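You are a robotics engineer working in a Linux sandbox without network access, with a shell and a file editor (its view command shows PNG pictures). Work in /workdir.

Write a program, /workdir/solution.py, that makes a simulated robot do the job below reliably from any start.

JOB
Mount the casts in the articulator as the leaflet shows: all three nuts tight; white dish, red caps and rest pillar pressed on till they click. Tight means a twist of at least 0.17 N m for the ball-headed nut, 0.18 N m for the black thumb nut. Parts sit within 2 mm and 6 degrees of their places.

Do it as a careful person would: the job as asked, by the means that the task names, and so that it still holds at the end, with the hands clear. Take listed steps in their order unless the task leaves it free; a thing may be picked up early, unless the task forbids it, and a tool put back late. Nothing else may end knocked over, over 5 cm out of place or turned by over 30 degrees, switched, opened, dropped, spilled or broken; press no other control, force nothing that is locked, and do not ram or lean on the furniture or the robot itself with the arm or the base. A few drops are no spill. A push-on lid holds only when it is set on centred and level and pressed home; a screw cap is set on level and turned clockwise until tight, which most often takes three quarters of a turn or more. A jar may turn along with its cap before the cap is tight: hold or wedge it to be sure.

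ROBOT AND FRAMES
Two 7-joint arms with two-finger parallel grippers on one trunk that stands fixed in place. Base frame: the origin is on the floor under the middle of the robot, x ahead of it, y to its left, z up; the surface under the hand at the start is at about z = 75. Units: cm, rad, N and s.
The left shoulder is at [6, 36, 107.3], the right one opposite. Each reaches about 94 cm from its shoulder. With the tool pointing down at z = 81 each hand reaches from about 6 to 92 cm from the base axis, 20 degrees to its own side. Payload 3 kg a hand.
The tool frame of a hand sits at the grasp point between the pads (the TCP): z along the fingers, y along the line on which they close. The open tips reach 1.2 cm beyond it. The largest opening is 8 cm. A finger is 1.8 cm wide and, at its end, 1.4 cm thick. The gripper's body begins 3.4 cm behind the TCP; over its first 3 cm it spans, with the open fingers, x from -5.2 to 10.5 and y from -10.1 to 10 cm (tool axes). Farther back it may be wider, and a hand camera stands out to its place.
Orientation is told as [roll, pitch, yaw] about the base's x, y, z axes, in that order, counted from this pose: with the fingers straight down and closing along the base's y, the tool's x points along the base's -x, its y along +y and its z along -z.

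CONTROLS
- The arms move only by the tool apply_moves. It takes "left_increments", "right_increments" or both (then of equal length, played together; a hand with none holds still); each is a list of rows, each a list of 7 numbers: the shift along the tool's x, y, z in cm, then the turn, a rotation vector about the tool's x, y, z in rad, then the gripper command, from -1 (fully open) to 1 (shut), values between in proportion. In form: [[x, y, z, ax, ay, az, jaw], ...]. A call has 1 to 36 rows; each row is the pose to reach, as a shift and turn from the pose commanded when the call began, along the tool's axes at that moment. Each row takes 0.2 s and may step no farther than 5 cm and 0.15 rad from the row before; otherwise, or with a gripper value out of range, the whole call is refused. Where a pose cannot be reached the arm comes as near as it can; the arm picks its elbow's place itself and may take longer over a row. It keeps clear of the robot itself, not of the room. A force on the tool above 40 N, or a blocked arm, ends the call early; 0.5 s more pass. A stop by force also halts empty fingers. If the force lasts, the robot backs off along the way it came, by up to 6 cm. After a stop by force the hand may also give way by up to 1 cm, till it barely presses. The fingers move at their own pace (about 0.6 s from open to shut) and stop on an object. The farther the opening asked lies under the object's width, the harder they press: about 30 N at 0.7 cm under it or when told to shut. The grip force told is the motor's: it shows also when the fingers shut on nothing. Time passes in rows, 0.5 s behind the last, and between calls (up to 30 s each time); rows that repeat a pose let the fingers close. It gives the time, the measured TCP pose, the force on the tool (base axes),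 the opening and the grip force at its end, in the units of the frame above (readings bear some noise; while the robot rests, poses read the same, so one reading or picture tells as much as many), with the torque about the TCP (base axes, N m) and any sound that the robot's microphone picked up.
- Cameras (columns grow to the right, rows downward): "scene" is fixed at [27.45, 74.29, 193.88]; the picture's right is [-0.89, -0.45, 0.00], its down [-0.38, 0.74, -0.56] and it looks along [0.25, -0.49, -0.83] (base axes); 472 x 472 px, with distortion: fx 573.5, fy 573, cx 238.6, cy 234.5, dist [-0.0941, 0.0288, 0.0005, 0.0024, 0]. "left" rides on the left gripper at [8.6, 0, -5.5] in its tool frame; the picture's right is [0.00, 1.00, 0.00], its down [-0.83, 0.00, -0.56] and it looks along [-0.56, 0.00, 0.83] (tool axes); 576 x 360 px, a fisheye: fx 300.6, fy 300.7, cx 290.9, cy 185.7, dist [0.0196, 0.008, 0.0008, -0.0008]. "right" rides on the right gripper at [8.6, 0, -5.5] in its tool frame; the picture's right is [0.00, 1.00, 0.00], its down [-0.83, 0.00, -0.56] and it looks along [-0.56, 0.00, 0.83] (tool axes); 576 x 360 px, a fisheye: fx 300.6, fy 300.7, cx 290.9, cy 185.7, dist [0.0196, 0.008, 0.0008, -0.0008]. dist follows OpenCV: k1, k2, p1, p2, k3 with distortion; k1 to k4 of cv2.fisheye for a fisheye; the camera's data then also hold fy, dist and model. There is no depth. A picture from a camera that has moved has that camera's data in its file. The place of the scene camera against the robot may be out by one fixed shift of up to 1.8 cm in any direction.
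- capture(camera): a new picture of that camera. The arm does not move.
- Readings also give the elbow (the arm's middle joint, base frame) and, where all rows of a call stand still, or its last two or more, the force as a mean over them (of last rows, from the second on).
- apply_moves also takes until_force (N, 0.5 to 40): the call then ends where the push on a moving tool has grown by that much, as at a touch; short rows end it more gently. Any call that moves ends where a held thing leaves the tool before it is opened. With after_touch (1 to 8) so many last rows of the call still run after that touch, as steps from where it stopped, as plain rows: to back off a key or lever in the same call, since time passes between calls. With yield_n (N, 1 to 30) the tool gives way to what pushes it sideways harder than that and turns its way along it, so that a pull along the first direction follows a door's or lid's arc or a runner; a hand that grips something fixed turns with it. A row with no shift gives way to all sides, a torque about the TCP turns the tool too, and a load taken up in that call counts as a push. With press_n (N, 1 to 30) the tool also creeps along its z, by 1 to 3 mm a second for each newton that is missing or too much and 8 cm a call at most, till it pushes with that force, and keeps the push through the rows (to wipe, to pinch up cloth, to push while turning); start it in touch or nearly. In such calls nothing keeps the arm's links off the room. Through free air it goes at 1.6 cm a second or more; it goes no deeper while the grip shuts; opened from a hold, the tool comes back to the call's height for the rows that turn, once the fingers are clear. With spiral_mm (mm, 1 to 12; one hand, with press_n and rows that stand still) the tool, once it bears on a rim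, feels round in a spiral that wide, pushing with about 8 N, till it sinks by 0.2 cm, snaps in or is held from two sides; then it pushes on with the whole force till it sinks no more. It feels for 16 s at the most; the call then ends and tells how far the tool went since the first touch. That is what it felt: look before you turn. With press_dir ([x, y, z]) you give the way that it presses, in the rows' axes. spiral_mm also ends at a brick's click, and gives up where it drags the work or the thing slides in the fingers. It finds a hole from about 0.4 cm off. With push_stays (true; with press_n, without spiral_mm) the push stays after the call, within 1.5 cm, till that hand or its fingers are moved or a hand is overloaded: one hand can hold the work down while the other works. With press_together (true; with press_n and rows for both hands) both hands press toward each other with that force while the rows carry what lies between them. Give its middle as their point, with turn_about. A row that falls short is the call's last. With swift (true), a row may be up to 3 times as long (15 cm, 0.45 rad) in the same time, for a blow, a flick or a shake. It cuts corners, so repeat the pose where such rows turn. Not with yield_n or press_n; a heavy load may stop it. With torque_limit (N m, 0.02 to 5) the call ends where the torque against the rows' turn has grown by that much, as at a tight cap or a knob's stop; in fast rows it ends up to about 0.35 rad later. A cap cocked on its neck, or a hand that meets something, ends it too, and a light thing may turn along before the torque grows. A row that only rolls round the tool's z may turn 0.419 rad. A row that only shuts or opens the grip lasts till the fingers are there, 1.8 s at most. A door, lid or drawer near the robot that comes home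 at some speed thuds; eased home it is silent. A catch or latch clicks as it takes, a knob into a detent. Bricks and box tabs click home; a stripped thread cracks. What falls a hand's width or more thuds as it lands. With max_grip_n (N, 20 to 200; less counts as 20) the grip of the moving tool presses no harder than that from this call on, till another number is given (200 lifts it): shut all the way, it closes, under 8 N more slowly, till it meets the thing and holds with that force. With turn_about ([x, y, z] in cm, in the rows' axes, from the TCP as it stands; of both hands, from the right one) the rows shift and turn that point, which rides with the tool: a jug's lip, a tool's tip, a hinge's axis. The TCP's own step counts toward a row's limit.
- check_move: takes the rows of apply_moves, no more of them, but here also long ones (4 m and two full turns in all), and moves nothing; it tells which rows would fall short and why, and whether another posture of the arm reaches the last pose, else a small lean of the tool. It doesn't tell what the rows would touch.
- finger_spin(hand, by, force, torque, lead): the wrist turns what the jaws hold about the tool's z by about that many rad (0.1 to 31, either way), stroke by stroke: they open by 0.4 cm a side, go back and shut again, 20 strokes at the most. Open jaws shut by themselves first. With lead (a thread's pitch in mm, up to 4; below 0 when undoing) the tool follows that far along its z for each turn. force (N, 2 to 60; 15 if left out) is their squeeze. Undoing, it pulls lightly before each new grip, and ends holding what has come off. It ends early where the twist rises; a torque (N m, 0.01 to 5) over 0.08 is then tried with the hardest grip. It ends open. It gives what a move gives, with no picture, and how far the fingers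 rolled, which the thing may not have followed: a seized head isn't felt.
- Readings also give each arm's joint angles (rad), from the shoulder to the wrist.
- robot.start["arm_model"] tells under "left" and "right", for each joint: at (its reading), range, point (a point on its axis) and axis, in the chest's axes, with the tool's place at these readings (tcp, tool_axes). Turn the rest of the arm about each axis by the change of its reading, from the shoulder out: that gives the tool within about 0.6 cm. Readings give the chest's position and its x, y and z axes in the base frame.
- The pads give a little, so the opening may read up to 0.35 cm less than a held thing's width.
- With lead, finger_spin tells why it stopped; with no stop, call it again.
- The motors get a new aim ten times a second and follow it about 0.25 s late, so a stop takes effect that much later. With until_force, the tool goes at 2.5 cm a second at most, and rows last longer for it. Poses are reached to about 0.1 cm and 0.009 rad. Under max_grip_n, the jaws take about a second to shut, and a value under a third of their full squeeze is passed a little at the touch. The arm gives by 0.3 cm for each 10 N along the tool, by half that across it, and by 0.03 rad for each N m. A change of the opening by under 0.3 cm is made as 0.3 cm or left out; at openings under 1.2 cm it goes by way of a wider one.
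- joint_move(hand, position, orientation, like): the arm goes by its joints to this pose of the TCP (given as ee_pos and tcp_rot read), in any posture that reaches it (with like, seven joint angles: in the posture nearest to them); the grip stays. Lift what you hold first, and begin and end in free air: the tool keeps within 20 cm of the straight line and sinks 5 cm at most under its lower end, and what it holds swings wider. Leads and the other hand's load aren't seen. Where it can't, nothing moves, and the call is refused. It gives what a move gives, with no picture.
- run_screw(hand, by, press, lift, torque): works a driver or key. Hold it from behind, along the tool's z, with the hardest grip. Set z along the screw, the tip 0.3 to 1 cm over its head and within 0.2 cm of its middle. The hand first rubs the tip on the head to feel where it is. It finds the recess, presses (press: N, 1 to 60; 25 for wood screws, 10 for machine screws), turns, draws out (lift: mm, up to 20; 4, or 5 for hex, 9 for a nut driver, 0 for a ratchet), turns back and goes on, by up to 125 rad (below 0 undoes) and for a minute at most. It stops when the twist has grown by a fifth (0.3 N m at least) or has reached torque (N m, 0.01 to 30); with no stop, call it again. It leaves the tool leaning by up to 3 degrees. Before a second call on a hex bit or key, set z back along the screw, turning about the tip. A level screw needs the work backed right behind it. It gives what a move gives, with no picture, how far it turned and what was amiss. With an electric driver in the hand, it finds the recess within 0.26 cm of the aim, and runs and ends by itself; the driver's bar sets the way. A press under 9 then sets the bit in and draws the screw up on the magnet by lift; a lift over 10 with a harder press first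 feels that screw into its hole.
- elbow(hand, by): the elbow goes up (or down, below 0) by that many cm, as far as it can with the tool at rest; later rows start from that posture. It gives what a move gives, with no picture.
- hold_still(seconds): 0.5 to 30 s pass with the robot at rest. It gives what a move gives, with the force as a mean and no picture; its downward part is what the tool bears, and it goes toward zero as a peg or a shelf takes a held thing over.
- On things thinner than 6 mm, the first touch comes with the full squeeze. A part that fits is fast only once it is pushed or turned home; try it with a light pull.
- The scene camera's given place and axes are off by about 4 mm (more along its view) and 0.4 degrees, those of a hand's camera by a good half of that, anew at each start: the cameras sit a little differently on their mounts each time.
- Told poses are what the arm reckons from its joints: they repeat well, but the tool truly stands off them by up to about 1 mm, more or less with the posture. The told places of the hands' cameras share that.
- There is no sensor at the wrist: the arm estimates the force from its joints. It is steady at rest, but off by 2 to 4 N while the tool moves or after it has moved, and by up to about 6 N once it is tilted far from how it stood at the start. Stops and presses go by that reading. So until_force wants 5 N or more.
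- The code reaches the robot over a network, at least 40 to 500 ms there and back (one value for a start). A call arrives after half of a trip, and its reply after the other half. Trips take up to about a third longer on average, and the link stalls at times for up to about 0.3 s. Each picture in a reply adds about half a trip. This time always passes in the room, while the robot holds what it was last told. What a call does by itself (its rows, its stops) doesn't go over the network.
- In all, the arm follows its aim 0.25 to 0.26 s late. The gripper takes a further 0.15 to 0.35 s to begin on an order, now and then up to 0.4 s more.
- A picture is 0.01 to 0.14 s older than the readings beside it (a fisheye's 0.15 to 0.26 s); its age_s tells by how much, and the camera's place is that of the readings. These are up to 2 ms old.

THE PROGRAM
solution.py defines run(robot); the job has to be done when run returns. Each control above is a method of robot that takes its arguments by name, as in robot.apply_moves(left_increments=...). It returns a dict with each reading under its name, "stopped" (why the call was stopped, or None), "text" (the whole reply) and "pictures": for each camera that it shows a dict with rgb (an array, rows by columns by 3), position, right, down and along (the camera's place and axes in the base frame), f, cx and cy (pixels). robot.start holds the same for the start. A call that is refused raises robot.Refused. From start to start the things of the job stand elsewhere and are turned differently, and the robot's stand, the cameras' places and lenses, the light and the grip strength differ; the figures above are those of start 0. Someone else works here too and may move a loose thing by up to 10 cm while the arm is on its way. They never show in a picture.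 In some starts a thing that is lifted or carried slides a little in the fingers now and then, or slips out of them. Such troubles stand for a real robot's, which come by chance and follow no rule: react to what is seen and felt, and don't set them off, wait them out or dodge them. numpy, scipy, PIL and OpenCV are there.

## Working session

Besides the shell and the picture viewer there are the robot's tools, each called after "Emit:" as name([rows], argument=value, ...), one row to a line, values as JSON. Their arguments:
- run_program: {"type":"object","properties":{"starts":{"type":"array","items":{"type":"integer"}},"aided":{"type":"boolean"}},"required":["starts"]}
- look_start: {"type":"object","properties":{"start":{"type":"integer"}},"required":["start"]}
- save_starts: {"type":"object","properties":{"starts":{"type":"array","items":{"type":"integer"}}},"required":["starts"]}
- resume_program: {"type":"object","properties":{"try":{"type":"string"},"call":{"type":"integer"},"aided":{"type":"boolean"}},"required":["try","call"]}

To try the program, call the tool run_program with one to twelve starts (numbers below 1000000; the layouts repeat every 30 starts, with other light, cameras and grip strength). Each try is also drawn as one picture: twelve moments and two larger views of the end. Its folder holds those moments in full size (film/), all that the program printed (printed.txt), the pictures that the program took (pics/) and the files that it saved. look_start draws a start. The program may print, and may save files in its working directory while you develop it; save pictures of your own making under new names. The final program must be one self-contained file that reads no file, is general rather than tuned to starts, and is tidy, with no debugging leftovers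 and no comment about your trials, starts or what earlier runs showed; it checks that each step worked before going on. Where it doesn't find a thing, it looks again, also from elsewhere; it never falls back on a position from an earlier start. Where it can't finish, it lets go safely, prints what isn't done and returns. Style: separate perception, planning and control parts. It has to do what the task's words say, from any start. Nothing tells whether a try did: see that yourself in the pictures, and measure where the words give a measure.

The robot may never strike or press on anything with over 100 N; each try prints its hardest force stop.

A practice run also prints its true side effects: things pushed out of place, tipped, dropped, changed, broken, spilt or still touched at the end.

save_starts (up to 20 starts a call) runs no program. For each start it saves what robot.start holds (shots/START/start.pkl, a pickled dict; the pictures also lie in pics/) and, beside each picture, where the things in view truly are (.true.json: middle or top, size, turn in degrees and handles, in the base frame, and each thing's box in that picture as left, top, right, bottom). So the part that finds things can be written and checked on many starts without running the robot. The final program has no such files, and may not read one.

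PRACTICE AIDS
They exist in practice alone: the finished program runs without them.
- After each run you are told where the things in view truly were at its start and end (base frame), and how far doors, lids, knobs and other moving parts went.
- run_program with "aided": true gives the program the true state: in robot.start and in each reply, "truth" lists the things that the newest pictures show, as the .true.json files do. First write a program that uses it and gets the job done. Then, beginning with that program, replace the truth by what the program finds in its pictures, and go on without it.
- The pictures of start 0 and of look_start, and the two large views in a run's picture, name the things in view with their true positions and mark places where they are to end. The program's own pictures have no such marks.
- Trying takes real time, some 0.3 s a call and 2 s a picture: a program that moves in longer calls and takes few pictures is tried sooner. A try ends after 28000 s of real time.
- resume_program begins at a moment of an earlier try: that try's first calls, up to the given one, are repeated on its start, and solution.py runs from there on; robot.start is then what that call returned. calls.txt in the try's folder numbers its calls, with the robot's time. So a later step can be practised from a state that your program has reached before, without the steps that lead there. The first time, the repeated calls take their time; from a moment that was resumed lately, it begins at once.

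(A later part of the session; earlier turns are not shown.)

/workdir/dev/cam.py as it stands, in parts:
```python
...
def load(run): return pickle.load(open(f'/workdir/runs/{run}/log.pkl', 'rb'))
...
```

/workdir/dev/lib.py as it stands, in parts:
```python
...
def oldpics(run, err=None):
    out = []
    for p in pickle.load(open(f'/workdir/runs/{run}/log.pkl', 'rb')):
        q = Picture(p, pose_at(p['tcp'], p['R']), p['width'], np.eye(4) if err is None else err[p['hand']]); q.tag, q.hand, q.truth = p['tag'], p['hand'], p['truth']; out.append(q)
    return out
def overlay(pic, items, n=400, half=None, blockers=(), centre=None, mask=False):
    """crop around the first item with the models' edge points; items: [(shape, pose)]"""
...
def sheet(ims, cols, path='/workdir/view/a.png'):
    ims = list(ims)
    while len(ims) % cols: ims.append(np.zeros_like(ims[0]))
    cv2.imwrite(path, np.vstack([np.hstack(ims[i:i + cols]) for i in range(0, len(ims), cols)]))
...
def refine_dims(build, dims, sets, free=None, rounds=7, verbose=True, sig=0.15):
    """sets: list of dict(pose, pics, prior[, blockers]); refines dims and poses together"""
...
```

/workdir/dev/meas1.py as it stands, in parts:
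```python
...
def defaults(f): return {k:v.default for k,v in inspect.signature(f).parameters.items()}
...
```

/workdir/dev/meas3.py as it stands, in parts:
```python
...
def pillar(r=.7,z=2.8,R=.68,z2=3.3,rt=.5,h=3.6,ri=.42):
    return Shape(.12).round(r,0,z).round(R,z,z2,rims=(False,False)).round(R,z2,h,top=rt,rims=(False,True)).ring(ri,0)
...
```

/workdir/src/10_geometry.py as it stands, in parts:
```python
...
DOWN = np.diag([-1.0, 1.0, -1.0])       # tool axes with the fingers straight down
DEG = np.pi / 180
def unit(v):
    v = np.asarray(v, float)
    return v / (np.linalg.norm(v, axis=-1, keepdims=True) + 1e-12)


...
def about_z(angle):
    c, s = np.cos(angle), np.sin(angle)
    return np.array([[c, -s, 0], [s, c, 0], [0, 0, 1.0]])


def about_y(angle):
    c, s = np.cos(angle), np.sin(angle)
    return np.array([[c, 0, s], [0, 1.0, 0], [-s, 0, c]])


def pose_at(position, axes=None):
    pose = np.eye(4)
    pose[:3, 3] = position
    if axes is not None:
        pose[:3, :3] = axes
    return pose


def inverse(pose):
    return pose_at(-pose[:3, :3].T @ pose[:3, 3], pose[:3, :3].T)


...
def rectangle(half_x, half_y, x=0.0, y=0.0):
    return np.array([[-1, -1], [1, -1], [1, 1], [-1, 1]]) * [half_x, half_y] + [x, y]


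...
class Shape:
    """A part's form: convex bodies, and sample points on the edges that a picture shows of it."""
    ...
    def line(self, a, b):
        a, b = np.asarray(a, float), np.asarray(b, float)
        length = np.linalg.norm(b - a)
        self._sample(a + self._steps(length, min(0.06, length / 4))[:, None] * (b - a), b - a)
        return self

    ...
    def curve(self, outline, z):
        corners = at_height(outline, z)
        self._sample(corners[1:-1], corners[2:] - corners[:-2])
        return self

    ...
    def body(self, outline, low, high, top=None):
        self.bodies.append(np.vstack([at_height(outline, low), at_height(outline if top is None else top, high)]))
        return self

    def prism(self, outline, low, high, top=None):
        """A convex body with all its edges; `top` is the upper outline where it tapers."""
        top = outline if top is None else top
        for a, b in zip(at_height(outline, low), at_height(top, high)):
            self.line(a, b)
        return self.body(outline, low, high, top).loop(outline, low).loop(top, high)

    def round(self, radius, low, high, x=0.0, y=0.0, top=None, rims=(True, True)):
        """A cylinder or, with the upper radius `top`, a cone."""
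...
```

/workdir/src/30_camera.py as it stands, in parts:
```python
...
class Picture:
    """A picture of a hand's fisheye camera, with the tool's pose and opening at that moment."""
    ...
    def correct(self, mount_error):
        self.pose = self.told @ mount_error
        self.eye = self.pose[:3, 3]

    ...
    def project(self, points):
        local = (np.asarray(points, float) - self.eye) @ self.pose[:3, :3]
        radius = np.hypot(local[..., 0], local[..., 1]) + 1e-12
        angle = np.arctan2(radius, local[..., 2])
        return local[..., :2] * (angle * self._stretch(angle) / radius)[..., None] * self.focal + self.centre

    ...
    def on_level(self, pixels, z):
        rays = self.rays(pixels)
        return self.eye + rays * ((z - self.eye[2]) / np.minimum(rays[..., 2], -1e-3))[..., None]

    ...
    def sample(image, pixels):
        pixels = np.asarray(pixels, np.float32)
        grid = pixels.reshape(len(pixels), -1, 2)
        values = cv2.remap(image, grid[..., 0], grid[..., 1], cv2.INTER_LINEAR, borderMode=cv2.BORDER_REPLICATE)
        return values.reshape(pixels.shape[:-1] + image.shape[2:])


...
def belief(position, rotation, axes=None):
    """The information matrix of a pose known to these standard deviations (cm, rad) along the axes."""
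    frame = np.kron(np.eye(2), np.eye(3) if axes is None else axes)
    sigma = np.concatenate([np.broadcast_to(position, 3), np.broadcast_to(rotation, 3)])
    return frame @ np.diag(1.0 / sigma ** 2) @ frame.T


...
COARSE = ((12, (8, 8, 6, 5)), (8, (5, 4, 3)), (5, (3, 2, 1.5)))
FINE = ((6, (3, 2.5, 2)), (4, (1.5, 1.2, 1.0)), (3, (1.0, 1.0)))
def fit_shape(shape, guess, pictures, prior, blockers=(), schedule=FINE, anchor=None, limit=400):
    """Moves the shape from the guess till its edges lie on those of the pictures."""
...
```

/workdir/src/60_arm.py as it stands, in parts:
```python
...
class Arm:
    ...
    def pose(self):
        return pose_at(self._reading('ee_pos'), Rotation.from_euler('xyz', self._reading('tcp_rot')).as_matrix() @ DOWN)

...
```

```bash
cd /workdir/dev; cat >> lib.py <<'E'
def reply_pose(r, n): return pose_at(r[n + '_ee_pos'], Rotation.from_euler('xyz', r[n + '_tcp_rot']).as_matrix() @ DOWN)
def runpics(run, err=None):
    start, calls = pickle.load(open(f'/workdir/runs/{run}/calls.pkl', 'rb')); out = []; last = start
    for k, (name, kw, r) in enumerate(calls):
        if 'left_ee_pos' in r: last = r
        if name == 'capture' and kw['camera'] != 'scene':
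            n = kw['camera']; q = Picture(r['pictures'][n], reply_pose(last, n), last[n + '_gripper_width'], np.eye(4) if err is None else err[n]); q.hand, q.truth, q.call = n, r.get('truth'), k + 1; out.append(q)
    return start, out
def alltruth(pics):
    out = []
    for p in pics:
        for t in p.truth or []:
            if not any(o['name'] == t['name'] and np.linalg.norm(np.subtract(o['centre'], t['centre'])) < 1 for o in out): out.append(t)
    return out
E
python3 - <<'E'
from lib import *
ims=[]
for s in range(30,36):
    start,P=runpics(f'008_start{s}')
    print(s,[(t['name'],t['centre'],t['size'],t['yaw'],t['tilt']) for t in alltruth(P) if t['name'] in('rest pillar',) or (t['name']=='red joint cap' and t['tilt']>0)], {t['name'] for t in alltruth(P)}-{t['name'] for t in alltruth(runpics('008_start30')[1])})
    X,Y=np.meshgrid(np.arange(125,15,-.25),np.arange(85,-85,-.25),indexing='ij'); G=np.stack([X,Y,0*X+75],-1)
    W=np.array([p.sample(p.clear,p.project(G))/np.linalg.norm(G-p.eye,axis=-1) for p in P]); I=np.array([p.sample(p.rgb,p.project(G)) for p in P])
    m=np.take_along_axis(I,W.argmax(0)[None,...,None],0)[0]*(W.max(0)>0)[...,None]; ims.append(np.ascontiguousarray(m[...,::-1].astype(np.uint8)))
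sheet(ims,2)
E
```

```text
30 [('red joint cap', [87.3, -29.6, 76.1], [2.3, 2.3, 1.4], 87.0, 27)] set()
31 [] set()
32 [] set()
33 [] set()
34 [] set()
35 [('red joint cap', [70.0, -16.3, 75.7], [2.3, 2.3, 1.4], 48.0, 180)] set()
```

View /workdir/view/a.png

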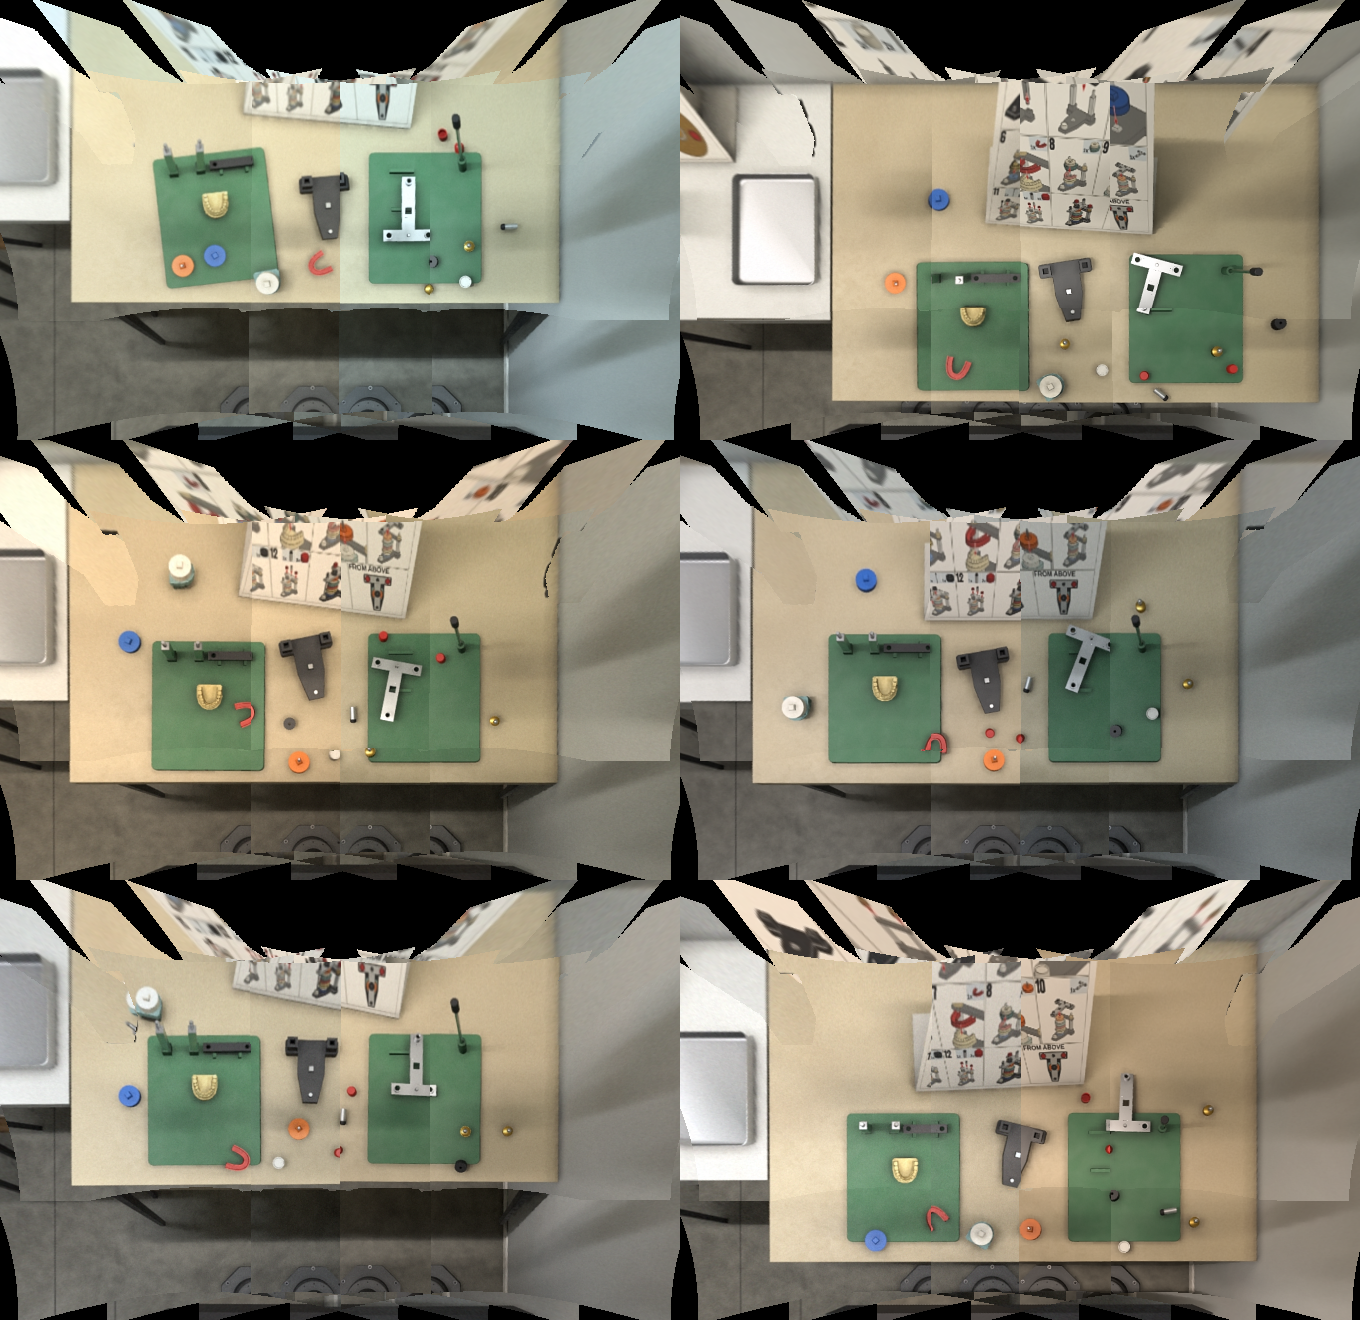

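```bash
cd /workdir/dev; cat > meas4.py <<'E'
from lib import *
from meas1 import defaults
from meas3 import pillar
def arch(a,b,y0,n,off,ye):
    t=np.linspace(-1,1,241); th=np.sign(t)*np.abs(t)**1.0*np.pi/2
    c=np.stack([a*np.sin(th),y0-b*np.abs(np.cos(th))**n],1); c=c[c[:,1]<ye+.3]; s=np.r_[0,np.cumsum(np.linalg.norm(np.diff(c,axis=0),axis=1))]
    h=len(c)//2; se=np.interp(ye,c[h:,1],s[h:])-s[h]; q=s[h]+np.linspace(-se,se,49); c=np.stack([np.interp(q,s,c[:,0]),np.interp(q,s,c[:,1])],1)
    d=unit(np.gradient(c,axis=0,edge_order=2)); return c+off*d[:,::-1]*[1,-1]
def wax(a=2.27,f=-1.82,y0=3.0,n=.7,w=.68,wi=.47,h=1.1,ye=2.42,fl=.75):
    s=Shape(); A=lambda o:arch(a,y0-f,y0,n,o,ye); o,i=A(w),A(-w)
    for c in (o,i):
        s.curve(c,0).curve(c,h)
        for k in (0,-1): s.line([*c[k],0],[*c[k],h])
    s.curve(A(wi),h).curve(A(-wi),h)
    for k in (0,-1): s.line([*A(wi)[k],fl],[*A(-wi)[k],fl])
    for k in range(0,48,4): s.body(np.array([o[k],o[k+4],i[k+4],i[k]]),0,fl-.01)
    for k in range(0,48,4):
        for p,q in((o,A(wi)),(i,A(-wi))): s.body(np.array([p[k],p[k+4],q[k+4],q[k]]),0,h)
    s.o=o;s.c=A(0)
    return s
errs=pickle.load(open('errs.pkl','rb')); P={r:oldpics(r,errs[r]) for r in errs}; ims=[]
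sets=[dict(pose=pose_at(c,about_z(y*DEG)),pics=[p for p in P[r] if p.tag[0]=='red wax bite'],prior=belief([1,1,.001],[1e-4,1e-4,.03])) for r,c,y in(('006_start3',(49.6,21,75.8),79),('006_start12',(40.2,5.8,75),-54))]
d=defaults(wax); d=refine_dims(wax,d,sets,[k for k in d if k not in('f','y0')],rounds=9); print([s['pose'][:3,3].round(2) for s in sets]); W=wax(**d); print(W.c[24::4].round(2).tolist(), W.o.min(0),W.o.max(0))
ims+=[overlay(sets[0]['pics'][k],[(W,sets[0]['pose'])],320) for k in (1,3)]
import cam
Q=P['006_start3']; pp=[Q[k] for k in (8,46,40,41,42,43,9,11)]
c=np.mean([Q[8].on_level([[0,0]],75.7)[0]*0+[64,-2,75.7]],0)
best=max((fit_shape(pillar(),pose_at([x,y,75.7],about_z(a)@about_y(np.pi/2))@pose_at([0,0,-1.8]),pp[:2],belief([1,1,.01],[.3,.3,.3]),schedule=COARSE) for x in(63,64,65) for y in(-1.5,-2,-2.5) for a in(-.2,.2,2.9,3.3)),key=lambda f:f.score)
print(best.score,best.pose.round(2)); sets=[dict(pose=best.pose,pics=pp,prior=belief([1,1,.001],[.01,.01,.3]))]
d=defaults(pillar); d=refine_dims(pillar,d,sets,rounds=9); ims+=[overlay(p,[(pillar(**d),sets[0]['pose'])],320) for p in pp[:2]]
for r,k in (('006_start3',40),('006_start3',62),('006_start12',9),('006_start12',60)):
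    p=P[r][k]; pad=Shape(.15).prism(rectangle(.9,.5,0,p.opening/2+.5),-.5,1.25); ims.append(overlay(p,[(pad,p.tool)],320,2.2)); 
    p.clear=np.ones_like(p.clear); ims[-1]=overlay(p,[(pad,p.tool)],320,2.2)
sheet(ims,4)
E
python3 meas4.py
```

```text
wax {'a': 2.264, 'f': -1.82, 'y0': 3.0, 'n': 0.73, 'w': 0.683, 'wi': 0.477, 'h': 1.094, 'ye': 2.541, 'fl': 0.667} 0.49
[array([49.62, 21.06, 75.8 ]), array([40.14,  5.68, 75.  ])]
[[0.0, -1.82], [0.85, -1.56], [1.48, -0.93], [1.89, -0.12], [2.12, 0.75], [2.23, 1.64], [2.26, 2.54]] [-2.94445046 -2.50267362] [2.94445046 2.53423204]
0.5592881160051464 [[-1.100e-01 -2.000e-01 -9.700e-01  6.544e+01]
 [-2.500e-01 -9.400e-01  2.200e-01 -2.520e+00]
 [-9.600e-01  2.700e-01  5.000e-02  7.559e+01]
 [ 0.000e+00  0.000e+00  0.000e+00  1.000e+00]]
pillar {'r': 0.668, 'z': 3.022, 'R': 0.738, 'z2': 3.555, 'rt': 0.489, 'h': 3.885, 'ri': 0.543} 0.37
```

View /workdir/view/a.png

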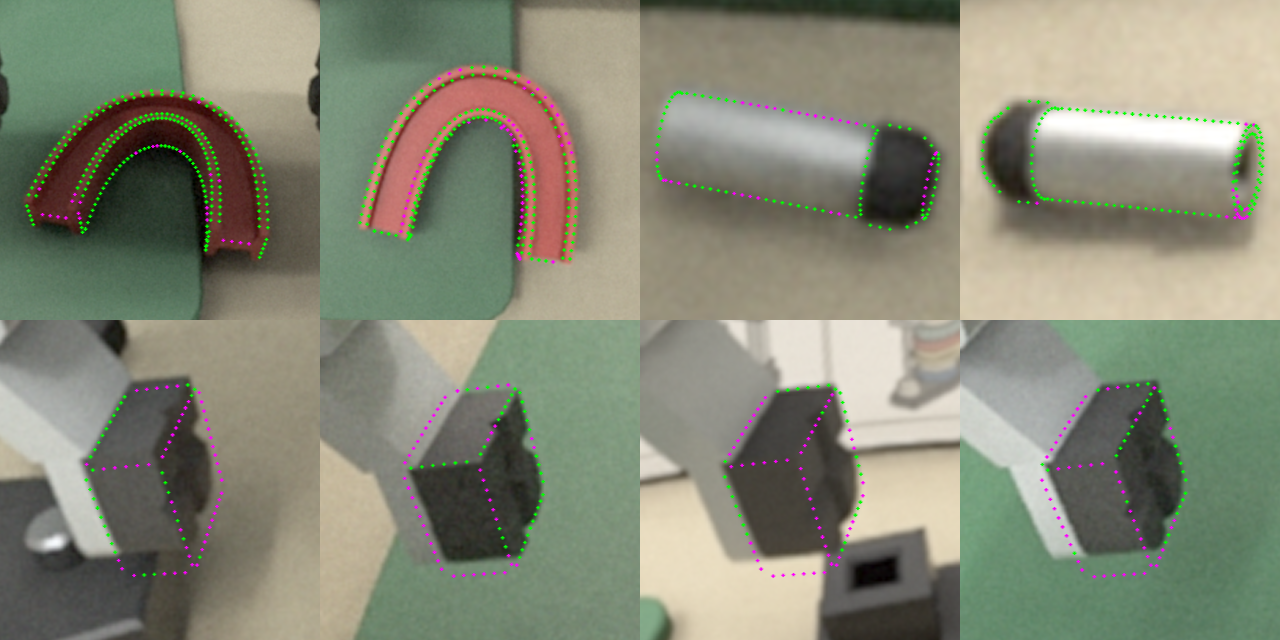

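```bash
cd /workdir/dev; cat > meas5.py <<'E'
from lib import *
from meas1 import defaults
def fingers(hx=.88,t=1.0,z0=-.5,z1=1.15,T=1.45,yi=1.25,zi=-2.3,xi=1.0,zk=-.3,yo=2.9,zo=-2.3,i0=0.0,w=8.0):
    s=Shape(.1)
    for k in(-1,1):
        P=lambda x,y,z:[x,k*(w/2+y),z]
        s.line(P(hx,.1,z0),P(hx,t,z0)).line(P(hx,.1,z1),P(hx,T,z1)).line(P(hx,t,z0),P(hx,t,z1)).line(P(-hx,.1,z0),P(-hx,t-.2,z0))
        s.line(P(hx,T,z1),P(hx,T,0)).line(P(-hx,t-.2,z0),P(hx,t,z0)) if False else None
        s.line(P(hx,T,z1),P(hx,T,0)).line(P(-hx,yi-.35,z0),P(hx,yi-.35,z0)).line(P(-hx,i0,z0),P(-hx,i0,z0+.6)).line(P(-hx,i0,z1),P(-hx,i0,z1-.5)).line(P(-hx,i0,z1),P(-.25,i0,z1)).line(P(.25,i0,z1),P(hx,i0,z1))
    s.body(rectangle(.1,.1),-9,-8.9)
    return s
sets=[]
for s in range(30):
    st=pickle.load(open(f'../shots/{s}/start.pkl','rb'))
    for n in('left','right'):
        p=Picture(st['pictures'][n],reply_pose(st,n),st[n+'_gripper_width'],np.eye(4)); p.clear=np.ones_like(p.clear)
        p.told=inverse(p.tool)@p.told; p.correct(np.eye(4)); sets.append(dict(pic=p,pics=[p],prior=belief(.2,.0035)))
d=defaults(fingers)
for s in sets: s['pose']=fit_shape(fingers(),np.eye(4),s['pics'],s['prior'],schedule=COARSE+FINE).pose
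for it in range(4):
    d=refine_dims(fingers,d,sets,['hx','t','z0','z1','T','yi','i0'],rounds=6)
    F=[fit_shape(fingers(**d),np.eye(4),s['pics'],s['prior'],schedule=COARSE+FINE) for s in sets]
    for s,f in zip(sets,F): s['pose']=f.pose
    T=np.array([f.pose[:3,3] for f in F]); print(T.mean(0).round(3),T.std(0).round(3),np.sort([f.score for f in F])[[0,1,5,30]].round(2))
print(T[[6,7,24,25]].round(2)); errs=pickle.load(open('errs.pkl','rb'))
for r in errs:
    for n in errs[r]: print((sets[0]['pic'].told@inverse(errs[r][n])@inverse(sets[0]['pic'].told))[:3,3].round(2))
sheet([overlay(sets[k]['pic'],[(fingers(**d),sets[k]['pose'])],320,1.8,centre=np.array([0,4.6*(-1)**k,0])) for k in np.argsort([f.score for f in F])[[0,1,30,59]]],4)
E
python3 meas5.py
```

```text
fingers {'hx': 0.759, 't': 1.074, 'z0': -0.555, 'z1': 1.124, 'T': 1.563, 'yi': 1.184, 'zi': -2.3, 'xi': 1.0, 'zk': -0.3, 'yo': 2.9, 'zo': -2.3, 'i0': -0.002, 'w': 8.0} 0.71
[-0.059 -0.029  0.018] [0.201 0.119 0.219] [0.32 0.44 0.48 0.81]
fingers {'hx': 0.74, 't': 1.074, 'z0': -0.566, 'z1': 1.136, 'T': 1.572, 'yi': 1.168, 'zi': -2.3, 'xi': 1.0, 'zk': -0.3, 'yo': 2.9, 'zo': -2.3, 'i0': -0.011, 'w': 8.0} 0.71
[-0.042 -0.029  0.008] [0.193 0.116 0.216] [0.32 0.44 0.47 0.8 ]
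fingers {'hx': 0.735, 't': 1.076, 'z0': -0.566, 'z1': 1.138, 'T': 1.566, 'yi': 1.157, 'zi': -2.3, 'xi': 1.0, 'zk': -0.3, 'yo': 2.9, 'zo': -2.3, 'i0': -0.018, 'w': 8.0} 0.71
[-0.039 -0.033  0.005] [0.198 0.118 0.217] [0.33 0.44 0.48 0.81]
fingers {'hx': 0.733, 't': 1.077, 'z0': -0.566, 'z1': 1.141, 'T': 1.566, 'yi': 1.155, 'zi': -2.3, 'xi': 1.0, 'zk': -0.3, 'yo': 2.9, 'zo': -2.3, 'i0': -0.019, 'w': 8.0} 0.71
[-0.04  -0.031  0.004] [0.202 0.12  0.22 ] [0.34 0.43 0.48 0.81]
[[-0.18 -0.22  0.31]
 [-0.21 -0.09  0.17]
 [-0.15 -0.23 -0.07]
 [ 0.09  0.19  0.06]]
[-0.09 -0.26  0.43]
[-0.14 -0.15  0.11]
[-0.16 -0.22 -0.04]
[0.18 0.25 0.04]
```

View /workdir/view/a.png

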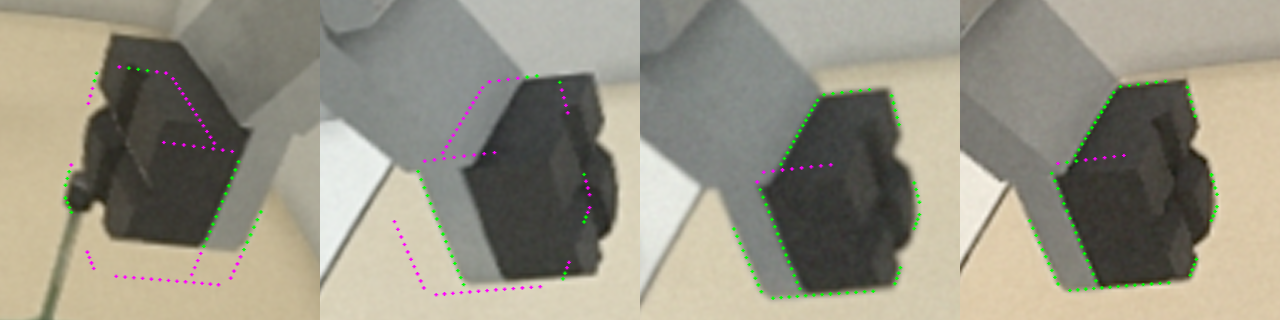

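```bash
cd /workdir; ls; wc -l src/* dev/*; ls runs | head -50
```

```text
__pycache__
dev
pics
runs
shots
solution.py
src
start0
view
   12 src/00_head.py
  242 src/10_geometry.py
   13 src/20_parts.py
  190 src/30_camera.py
   51 src/50_kinematics.py
   76 src/60_arm.py
   52 dev/base.py
    3 dev/build.sh
   46 dev/cam.py
    0 dev/err_left.pkl
    5 dev/errs.pkl
   22 dev/leaf.py
   77 dev/lib.py
   22 dev/meas1.py
   33 dev/meas2.py
   49 dev/meas3.py
   34 dev/meas4.py
   28 dev/meas5.py
   10 dev/mont.py
   13 dev/recorder.py
   14 dev/truth.py
   15 dev/x_survey.py
 1007 total
002_start1
004_start1
005_start1
006_start12
006_start3
007_start1
008_start30
008_start31
008_start32
008_start33
008_start34
008_start35
```

```bash
cd /workdir; cat src/00_head.py src/10_geometry.py src/20_parts.py
```

```text
"""Mounts two dental casts in an articulator, in the twelve steps of its leaflet."""

from dataclasses import dataclass, field
from functools import cached_property, lru_cache

import cv2
import numpy as np
from scipy import ndimage
from scipy.spatial import ConvexHull
from scipy.spatial.transform import Rotation


# =============================================================================
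# Geometry. Lengths are in cm; a pose is a 4 x 4 matrix.
# =============================================================================

UP = np.array([0.0, 0.0, 1.0])
DOWN = np.diag([-1.0, 1.0, -1.0])       # tool axes with the fingers straight down
DEG = np.pi / 180


def unit(v):
    v = np.asarray(v, float)
    return v / (np.linalg.norm(v, axis=-1, keepdims=True) + 1e-12)


def turn(vector):
    return Rotation.from_rotvec(np.asarray(vector, float)).as_matrix()


def turn_of(matrix):
    return Rotation.from_matrix(matrix[:3, :3]).as_rotvec()


def about_z(angle):
    c, s = np.cos(angle), np.sin(angle)
    return np.array([[c, -s, 0], [s, c, 0], [0, 0, 1.0]])


def about_y(angle):
    c, s = np.cos(angle), np.sin(angle)
    return np.array([[c, 0, s], [0, 1.0, 0], [-s, 0, c]])


def pose_at(position, axes=None):
    pose = np.eye(4)
    pose[:3, 3] = position
    if axes is not None:
        pose[:3, :3] = axes
    return pose


def inverse(pose):
    return pose_at(-pose[:3, :3].T @ pose[:3, 3], pose[:3, :3].T)


def apply(pose, points):
    return np.asarray(points, float) @ pose[:3, :3].T + pose[:3, 3]


def shifted(pose, shift):
    return pose_at(pose[:3, 3] + shift, pose[:3, :3])


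def turned_about(pose, axes, point):
    """The pose after the rotation `axes` about a point of the room."""
    return pose_at(point + axes @ (pose[:3, 3] - point), axes @ pose[:3, :3])


def turn_between(a, b):
    """The shortest rotation that takes direction a to direction b."""
    axis = np.cross(a, b)
    sine = np.linalg.norm(axis)
    if sine < 1e-9:
        return np.eye(3) if np.dot(a, b) > 0 else turn(np.pi * unit(np.cross(a, [0.6, 0.7, 0.1])))
    return turn(axis / sine * np.arctan2(sine, np.dot(a, b)))


def wrap(angle, period=2 * np.pi):
    return (angle + period / 2) % period - period / 2


def yaw_of(pose):
    return np.arctan2(pose[1, 0] - pose[0, 1], pose[0, 0] + pose[1, 1])


def tilt_of(pose):
    return np.arccos(np.clip(pose[2, 2], -1, 1))


def gap_between(a, b):
    """Distance and angle between two poses."""
    return np.linalg.norm(a[:3, 3] - b[:3, 3]), np.linalg.norm(turn_of(a[:3, :3].T @ b[:3, :3]))


def blend(a, b, share):
    spin = turn_of(a[:3, :3].T @ b[:3, :3])
    return pose_at(a[:3, 3] + share * (b[:3, 3] - a[:3, 3]), a[:3, :3] @ turn(share * spin))


def tool_pose(position, yaw=0.0, pitch=0.0):
    """A tool that points down; with a pitch above 0 its camera side is raised."""
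    return pose_at(position, about_z(yaw) @ about_y(pitch) @ DOWN)


def rectangle(half_x, half_y, x=0.0, y=0.0):
    return np.array([[-1, -1], [1, -1], [1, 1], [-1, 1]]) * [half_x, half_y] + [x, y]


def circle(radius, x=0.0, y=0.0, sides=24):
    angle = np.arange(sides) * 2 * np.pi / sides
    return radius * np.stack([np.cos(angle), np.sin(angle)], 1) + [x, y]


def mirrored(half):
    """A whole outline from its half at x > 0."""
    half = np.asarray(half, float)
    return np.vstack([half, half[::-1] * [-1, 1]])


def at_height(outline, z):
    return np.column_stack([outline, np.full(len(outline), z)])


class Solids:
    """A union of convex bodies, each given by its corner points."""

    def __init__(self, bodies):
        planes = [np.unique(ConvexHull(b).equations.round(5), axis=0) for b in bodies]
        self.planes = np.vstack(planes).astype(np.float32)
        self.first = np.cumsum([0] + [len(p) for p in planes[:-1]])

    def _heights(self, points):
        return np.asarray(points, np.float32) @ self.planes[:, :3].T + self.planes[:, 3]

    def distance(self, points):
        """Never more than the true distance of each point; below 0 inside."""
        return np.maximum.reduceat(self._heights(points), self.first, axis=1).min(1)

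    def hide(self, points, eye, shrink=0.02):
        """Which of the points a body hides from the eye."""
        near, far = self._heights(points) + shrink, self._heights(eye) + shrink
        with np.errstate(divide='ignore', invalid='ignore'):
            cut = near / (near - far)
        enter = np.maximum.reduceat(np.where(near > 0, np.where(far > 0, 2, cut), 0), self.first, axis=1)
        leave = np.minimum.reduceat(np.where((near <= 0) & (far > 0), cut, 1), self.first, axis=1)
        return (enter < leave).any(1)


class Shape:
    """A part's form: convex bodies, and sample points on the edges that a picture shows of it."""

    def __init__(self, spacing=0.2):
        self.spacing = spacing
        self.bodies, self.flanks, self.balls = [], [], []
        self.points, self.tangents = np.zeros((0, 3)), np.zeros((0, 3))

    def _sample(self, points, tangents):
        self.points = np.vstack([self.points, points])
        self.tangents = np.vstack([self.tangents, unit(np.broadcast_to(tangents, np.shape(points)))])

    def _steps(self, length, margin=0.0):
        count = max(1, int((length - 2 * margin) / self.spacing + 0.377))
        return (margin + (np.arange(count) + 0.5) / count * (length - 2 * margin)) / length

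    def line(self, a, b):
        a, b = np.asarray(a, float), np.asarray(b, float)
        length = np.linalg.norm(b - a)
        self._sample(a + self._steps(length, min(0.06, length / 4))[:, None] * (b - a), b - a)
        return self

    def loop(self, outline, z):
        corners = at_height(outline, z)
        for a, b in zip(corners, np.roll(corners, -1, 0)):
            self.line(a, b)
        return self

    def curve(self, outline, z):
        corners = at_height(outline, z)
        self._sample(corners[1:-1], corners[2:] - corners[:-2])
        return self

    def ring(self, radius, z, x=0.0, y=0.0):
        angle = 2 * np.pi * self._steps(2 * np.pi * radius)
        out = np.stack([np.cos(angle), np.sin(angle), 0 * angle], 1)
        self._sample(radius * out + [x, y, z], np.cross(UP, out))
        return self

    def body(self, outline, low, high, top=None):
        self.bodies.append(np.vstack([at_height(outline, low), at_height(outline if top is None else top, high)]))
        return self

    def prism(self, outline, low, high, top=None):
        """A convex body with all its edges; `top` is the upper outline where it tapers."""
        top = outline if top is None else top
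        for a, b in zip(at_height(outline, low), at_height(top, high)):
            self.line(a, b)
        return self.body(outline, low, high, top).loop(outline, low).loop(top, high)

    def round(self, radius, low, high, x=0.0, y=0.0, top=None, rims=(True, True)):
        """A cylinder or, with the upper radius `top`, a cone."""
        top = radius if top is None else top
        for drawn, r, z in zip(rims, (radius, top), (low, high)):
            if drawn:
                self.ring(r, z, x, y)
        for share in self._steps(high - low, min(0.05, (high - low) / 4)):
            self.flanks.append([x, y, low + share * (high - low), radius + share * (top - radius),
                                (top - radius) / (high - low)])
        return self.body(circle(radius, x, y), low, high, circle(top, x, y))

    def ball(self, radius, z):
        self.balls.append((np.array([0, 0, z]), radius))
        rings = [at_height(circle(radius * np.cos(a), sides=10), z + radius * np.sin(a))
                 for a in np.radians([-75, -45, -15, 15, 45, 75])]
        self.bodies.append(np.vstack(rings))
        return self

    @cached_property
    def solids(self):
        return Solids(self.bodies)

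    @cached_property
    def corners(self):
        return np.vstack(self.bodies)

    @cached_property
    def middle(self):
        return (self.corners.min(0) + self.corners.max(0)) / 2

    @cached_property
    def radius(self):
        return np.linalg.norm(self.corners - self.middle, axis=1).max()

    def edges_from(self, eye):
        """Points and tangents of all sharp edges and of the round bodies' outlines as seen from the eye."""
        points, tangents = [self.points], [self.tangents]
        if self.flanks:
            x, y, z, radius, slope = np.array(self.flanks).T
            bearing = np.arctan2(eye[1] - y, eye[0] - x)
            cosine = (radius + slope * (eye[2] - z)) / (np.hypot(eye[0] - x, eye[1] - y) + 1e-9)
            real = np.abs(cosine) < 0.98
            for side in (-1, 1):
                angle = bearing + side * np.arccos(np.clip(cosine, -1, 1))
                c, s = np.cos(angle), np.sin(angle)
                points.append(np.stack([x + radius * c, y + radius * s, z], 1)[real])
                tangents.append(unit(np.stack([slope * c, slope * s, 1 + 0 * c], 1))[real])
        for centre, radius in self.balls:
            view, share = unit(eye - centre), radius / np.linalg.norm(eye - centre)
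            out = at_height(circle(1.0, sides=20), 0) @ turn_between(UP, view).T
            points.append(centre + radius * (share * view + np.sqrt(1 - share ** 2) * out))
            tangents.append(np.cross(view, out))
        return np.vstack(points), np.vstack(tangents)


PALM_ROWS = 12

def finger_bodies(opening):
    """The fingers as convex bodies in the tool's axes."""
    bodies = []
    for side in (-1, 1):
        def band(inner, outer, half_x):
            return rectangle(half_x, (outer - inner) / 2, 0, side * (opening + inner + outer) / 2)
        pad, wrist = band(0, 1.5, 0.92), band(1.2, 3.2, 1.1)
        for (lower, low), (upper, high) in (((pad, 1.27), (pad, -0.55)), ((band(0.8, 1.6, 0.92), -0.3), (wrist, -2.3)),
                                            ((wrist, -2.3), (wrist, -3.6))):
            bodies.append(np.vstack([at_height(lower, low), at_height(upper, high)]))
    return bodies
```

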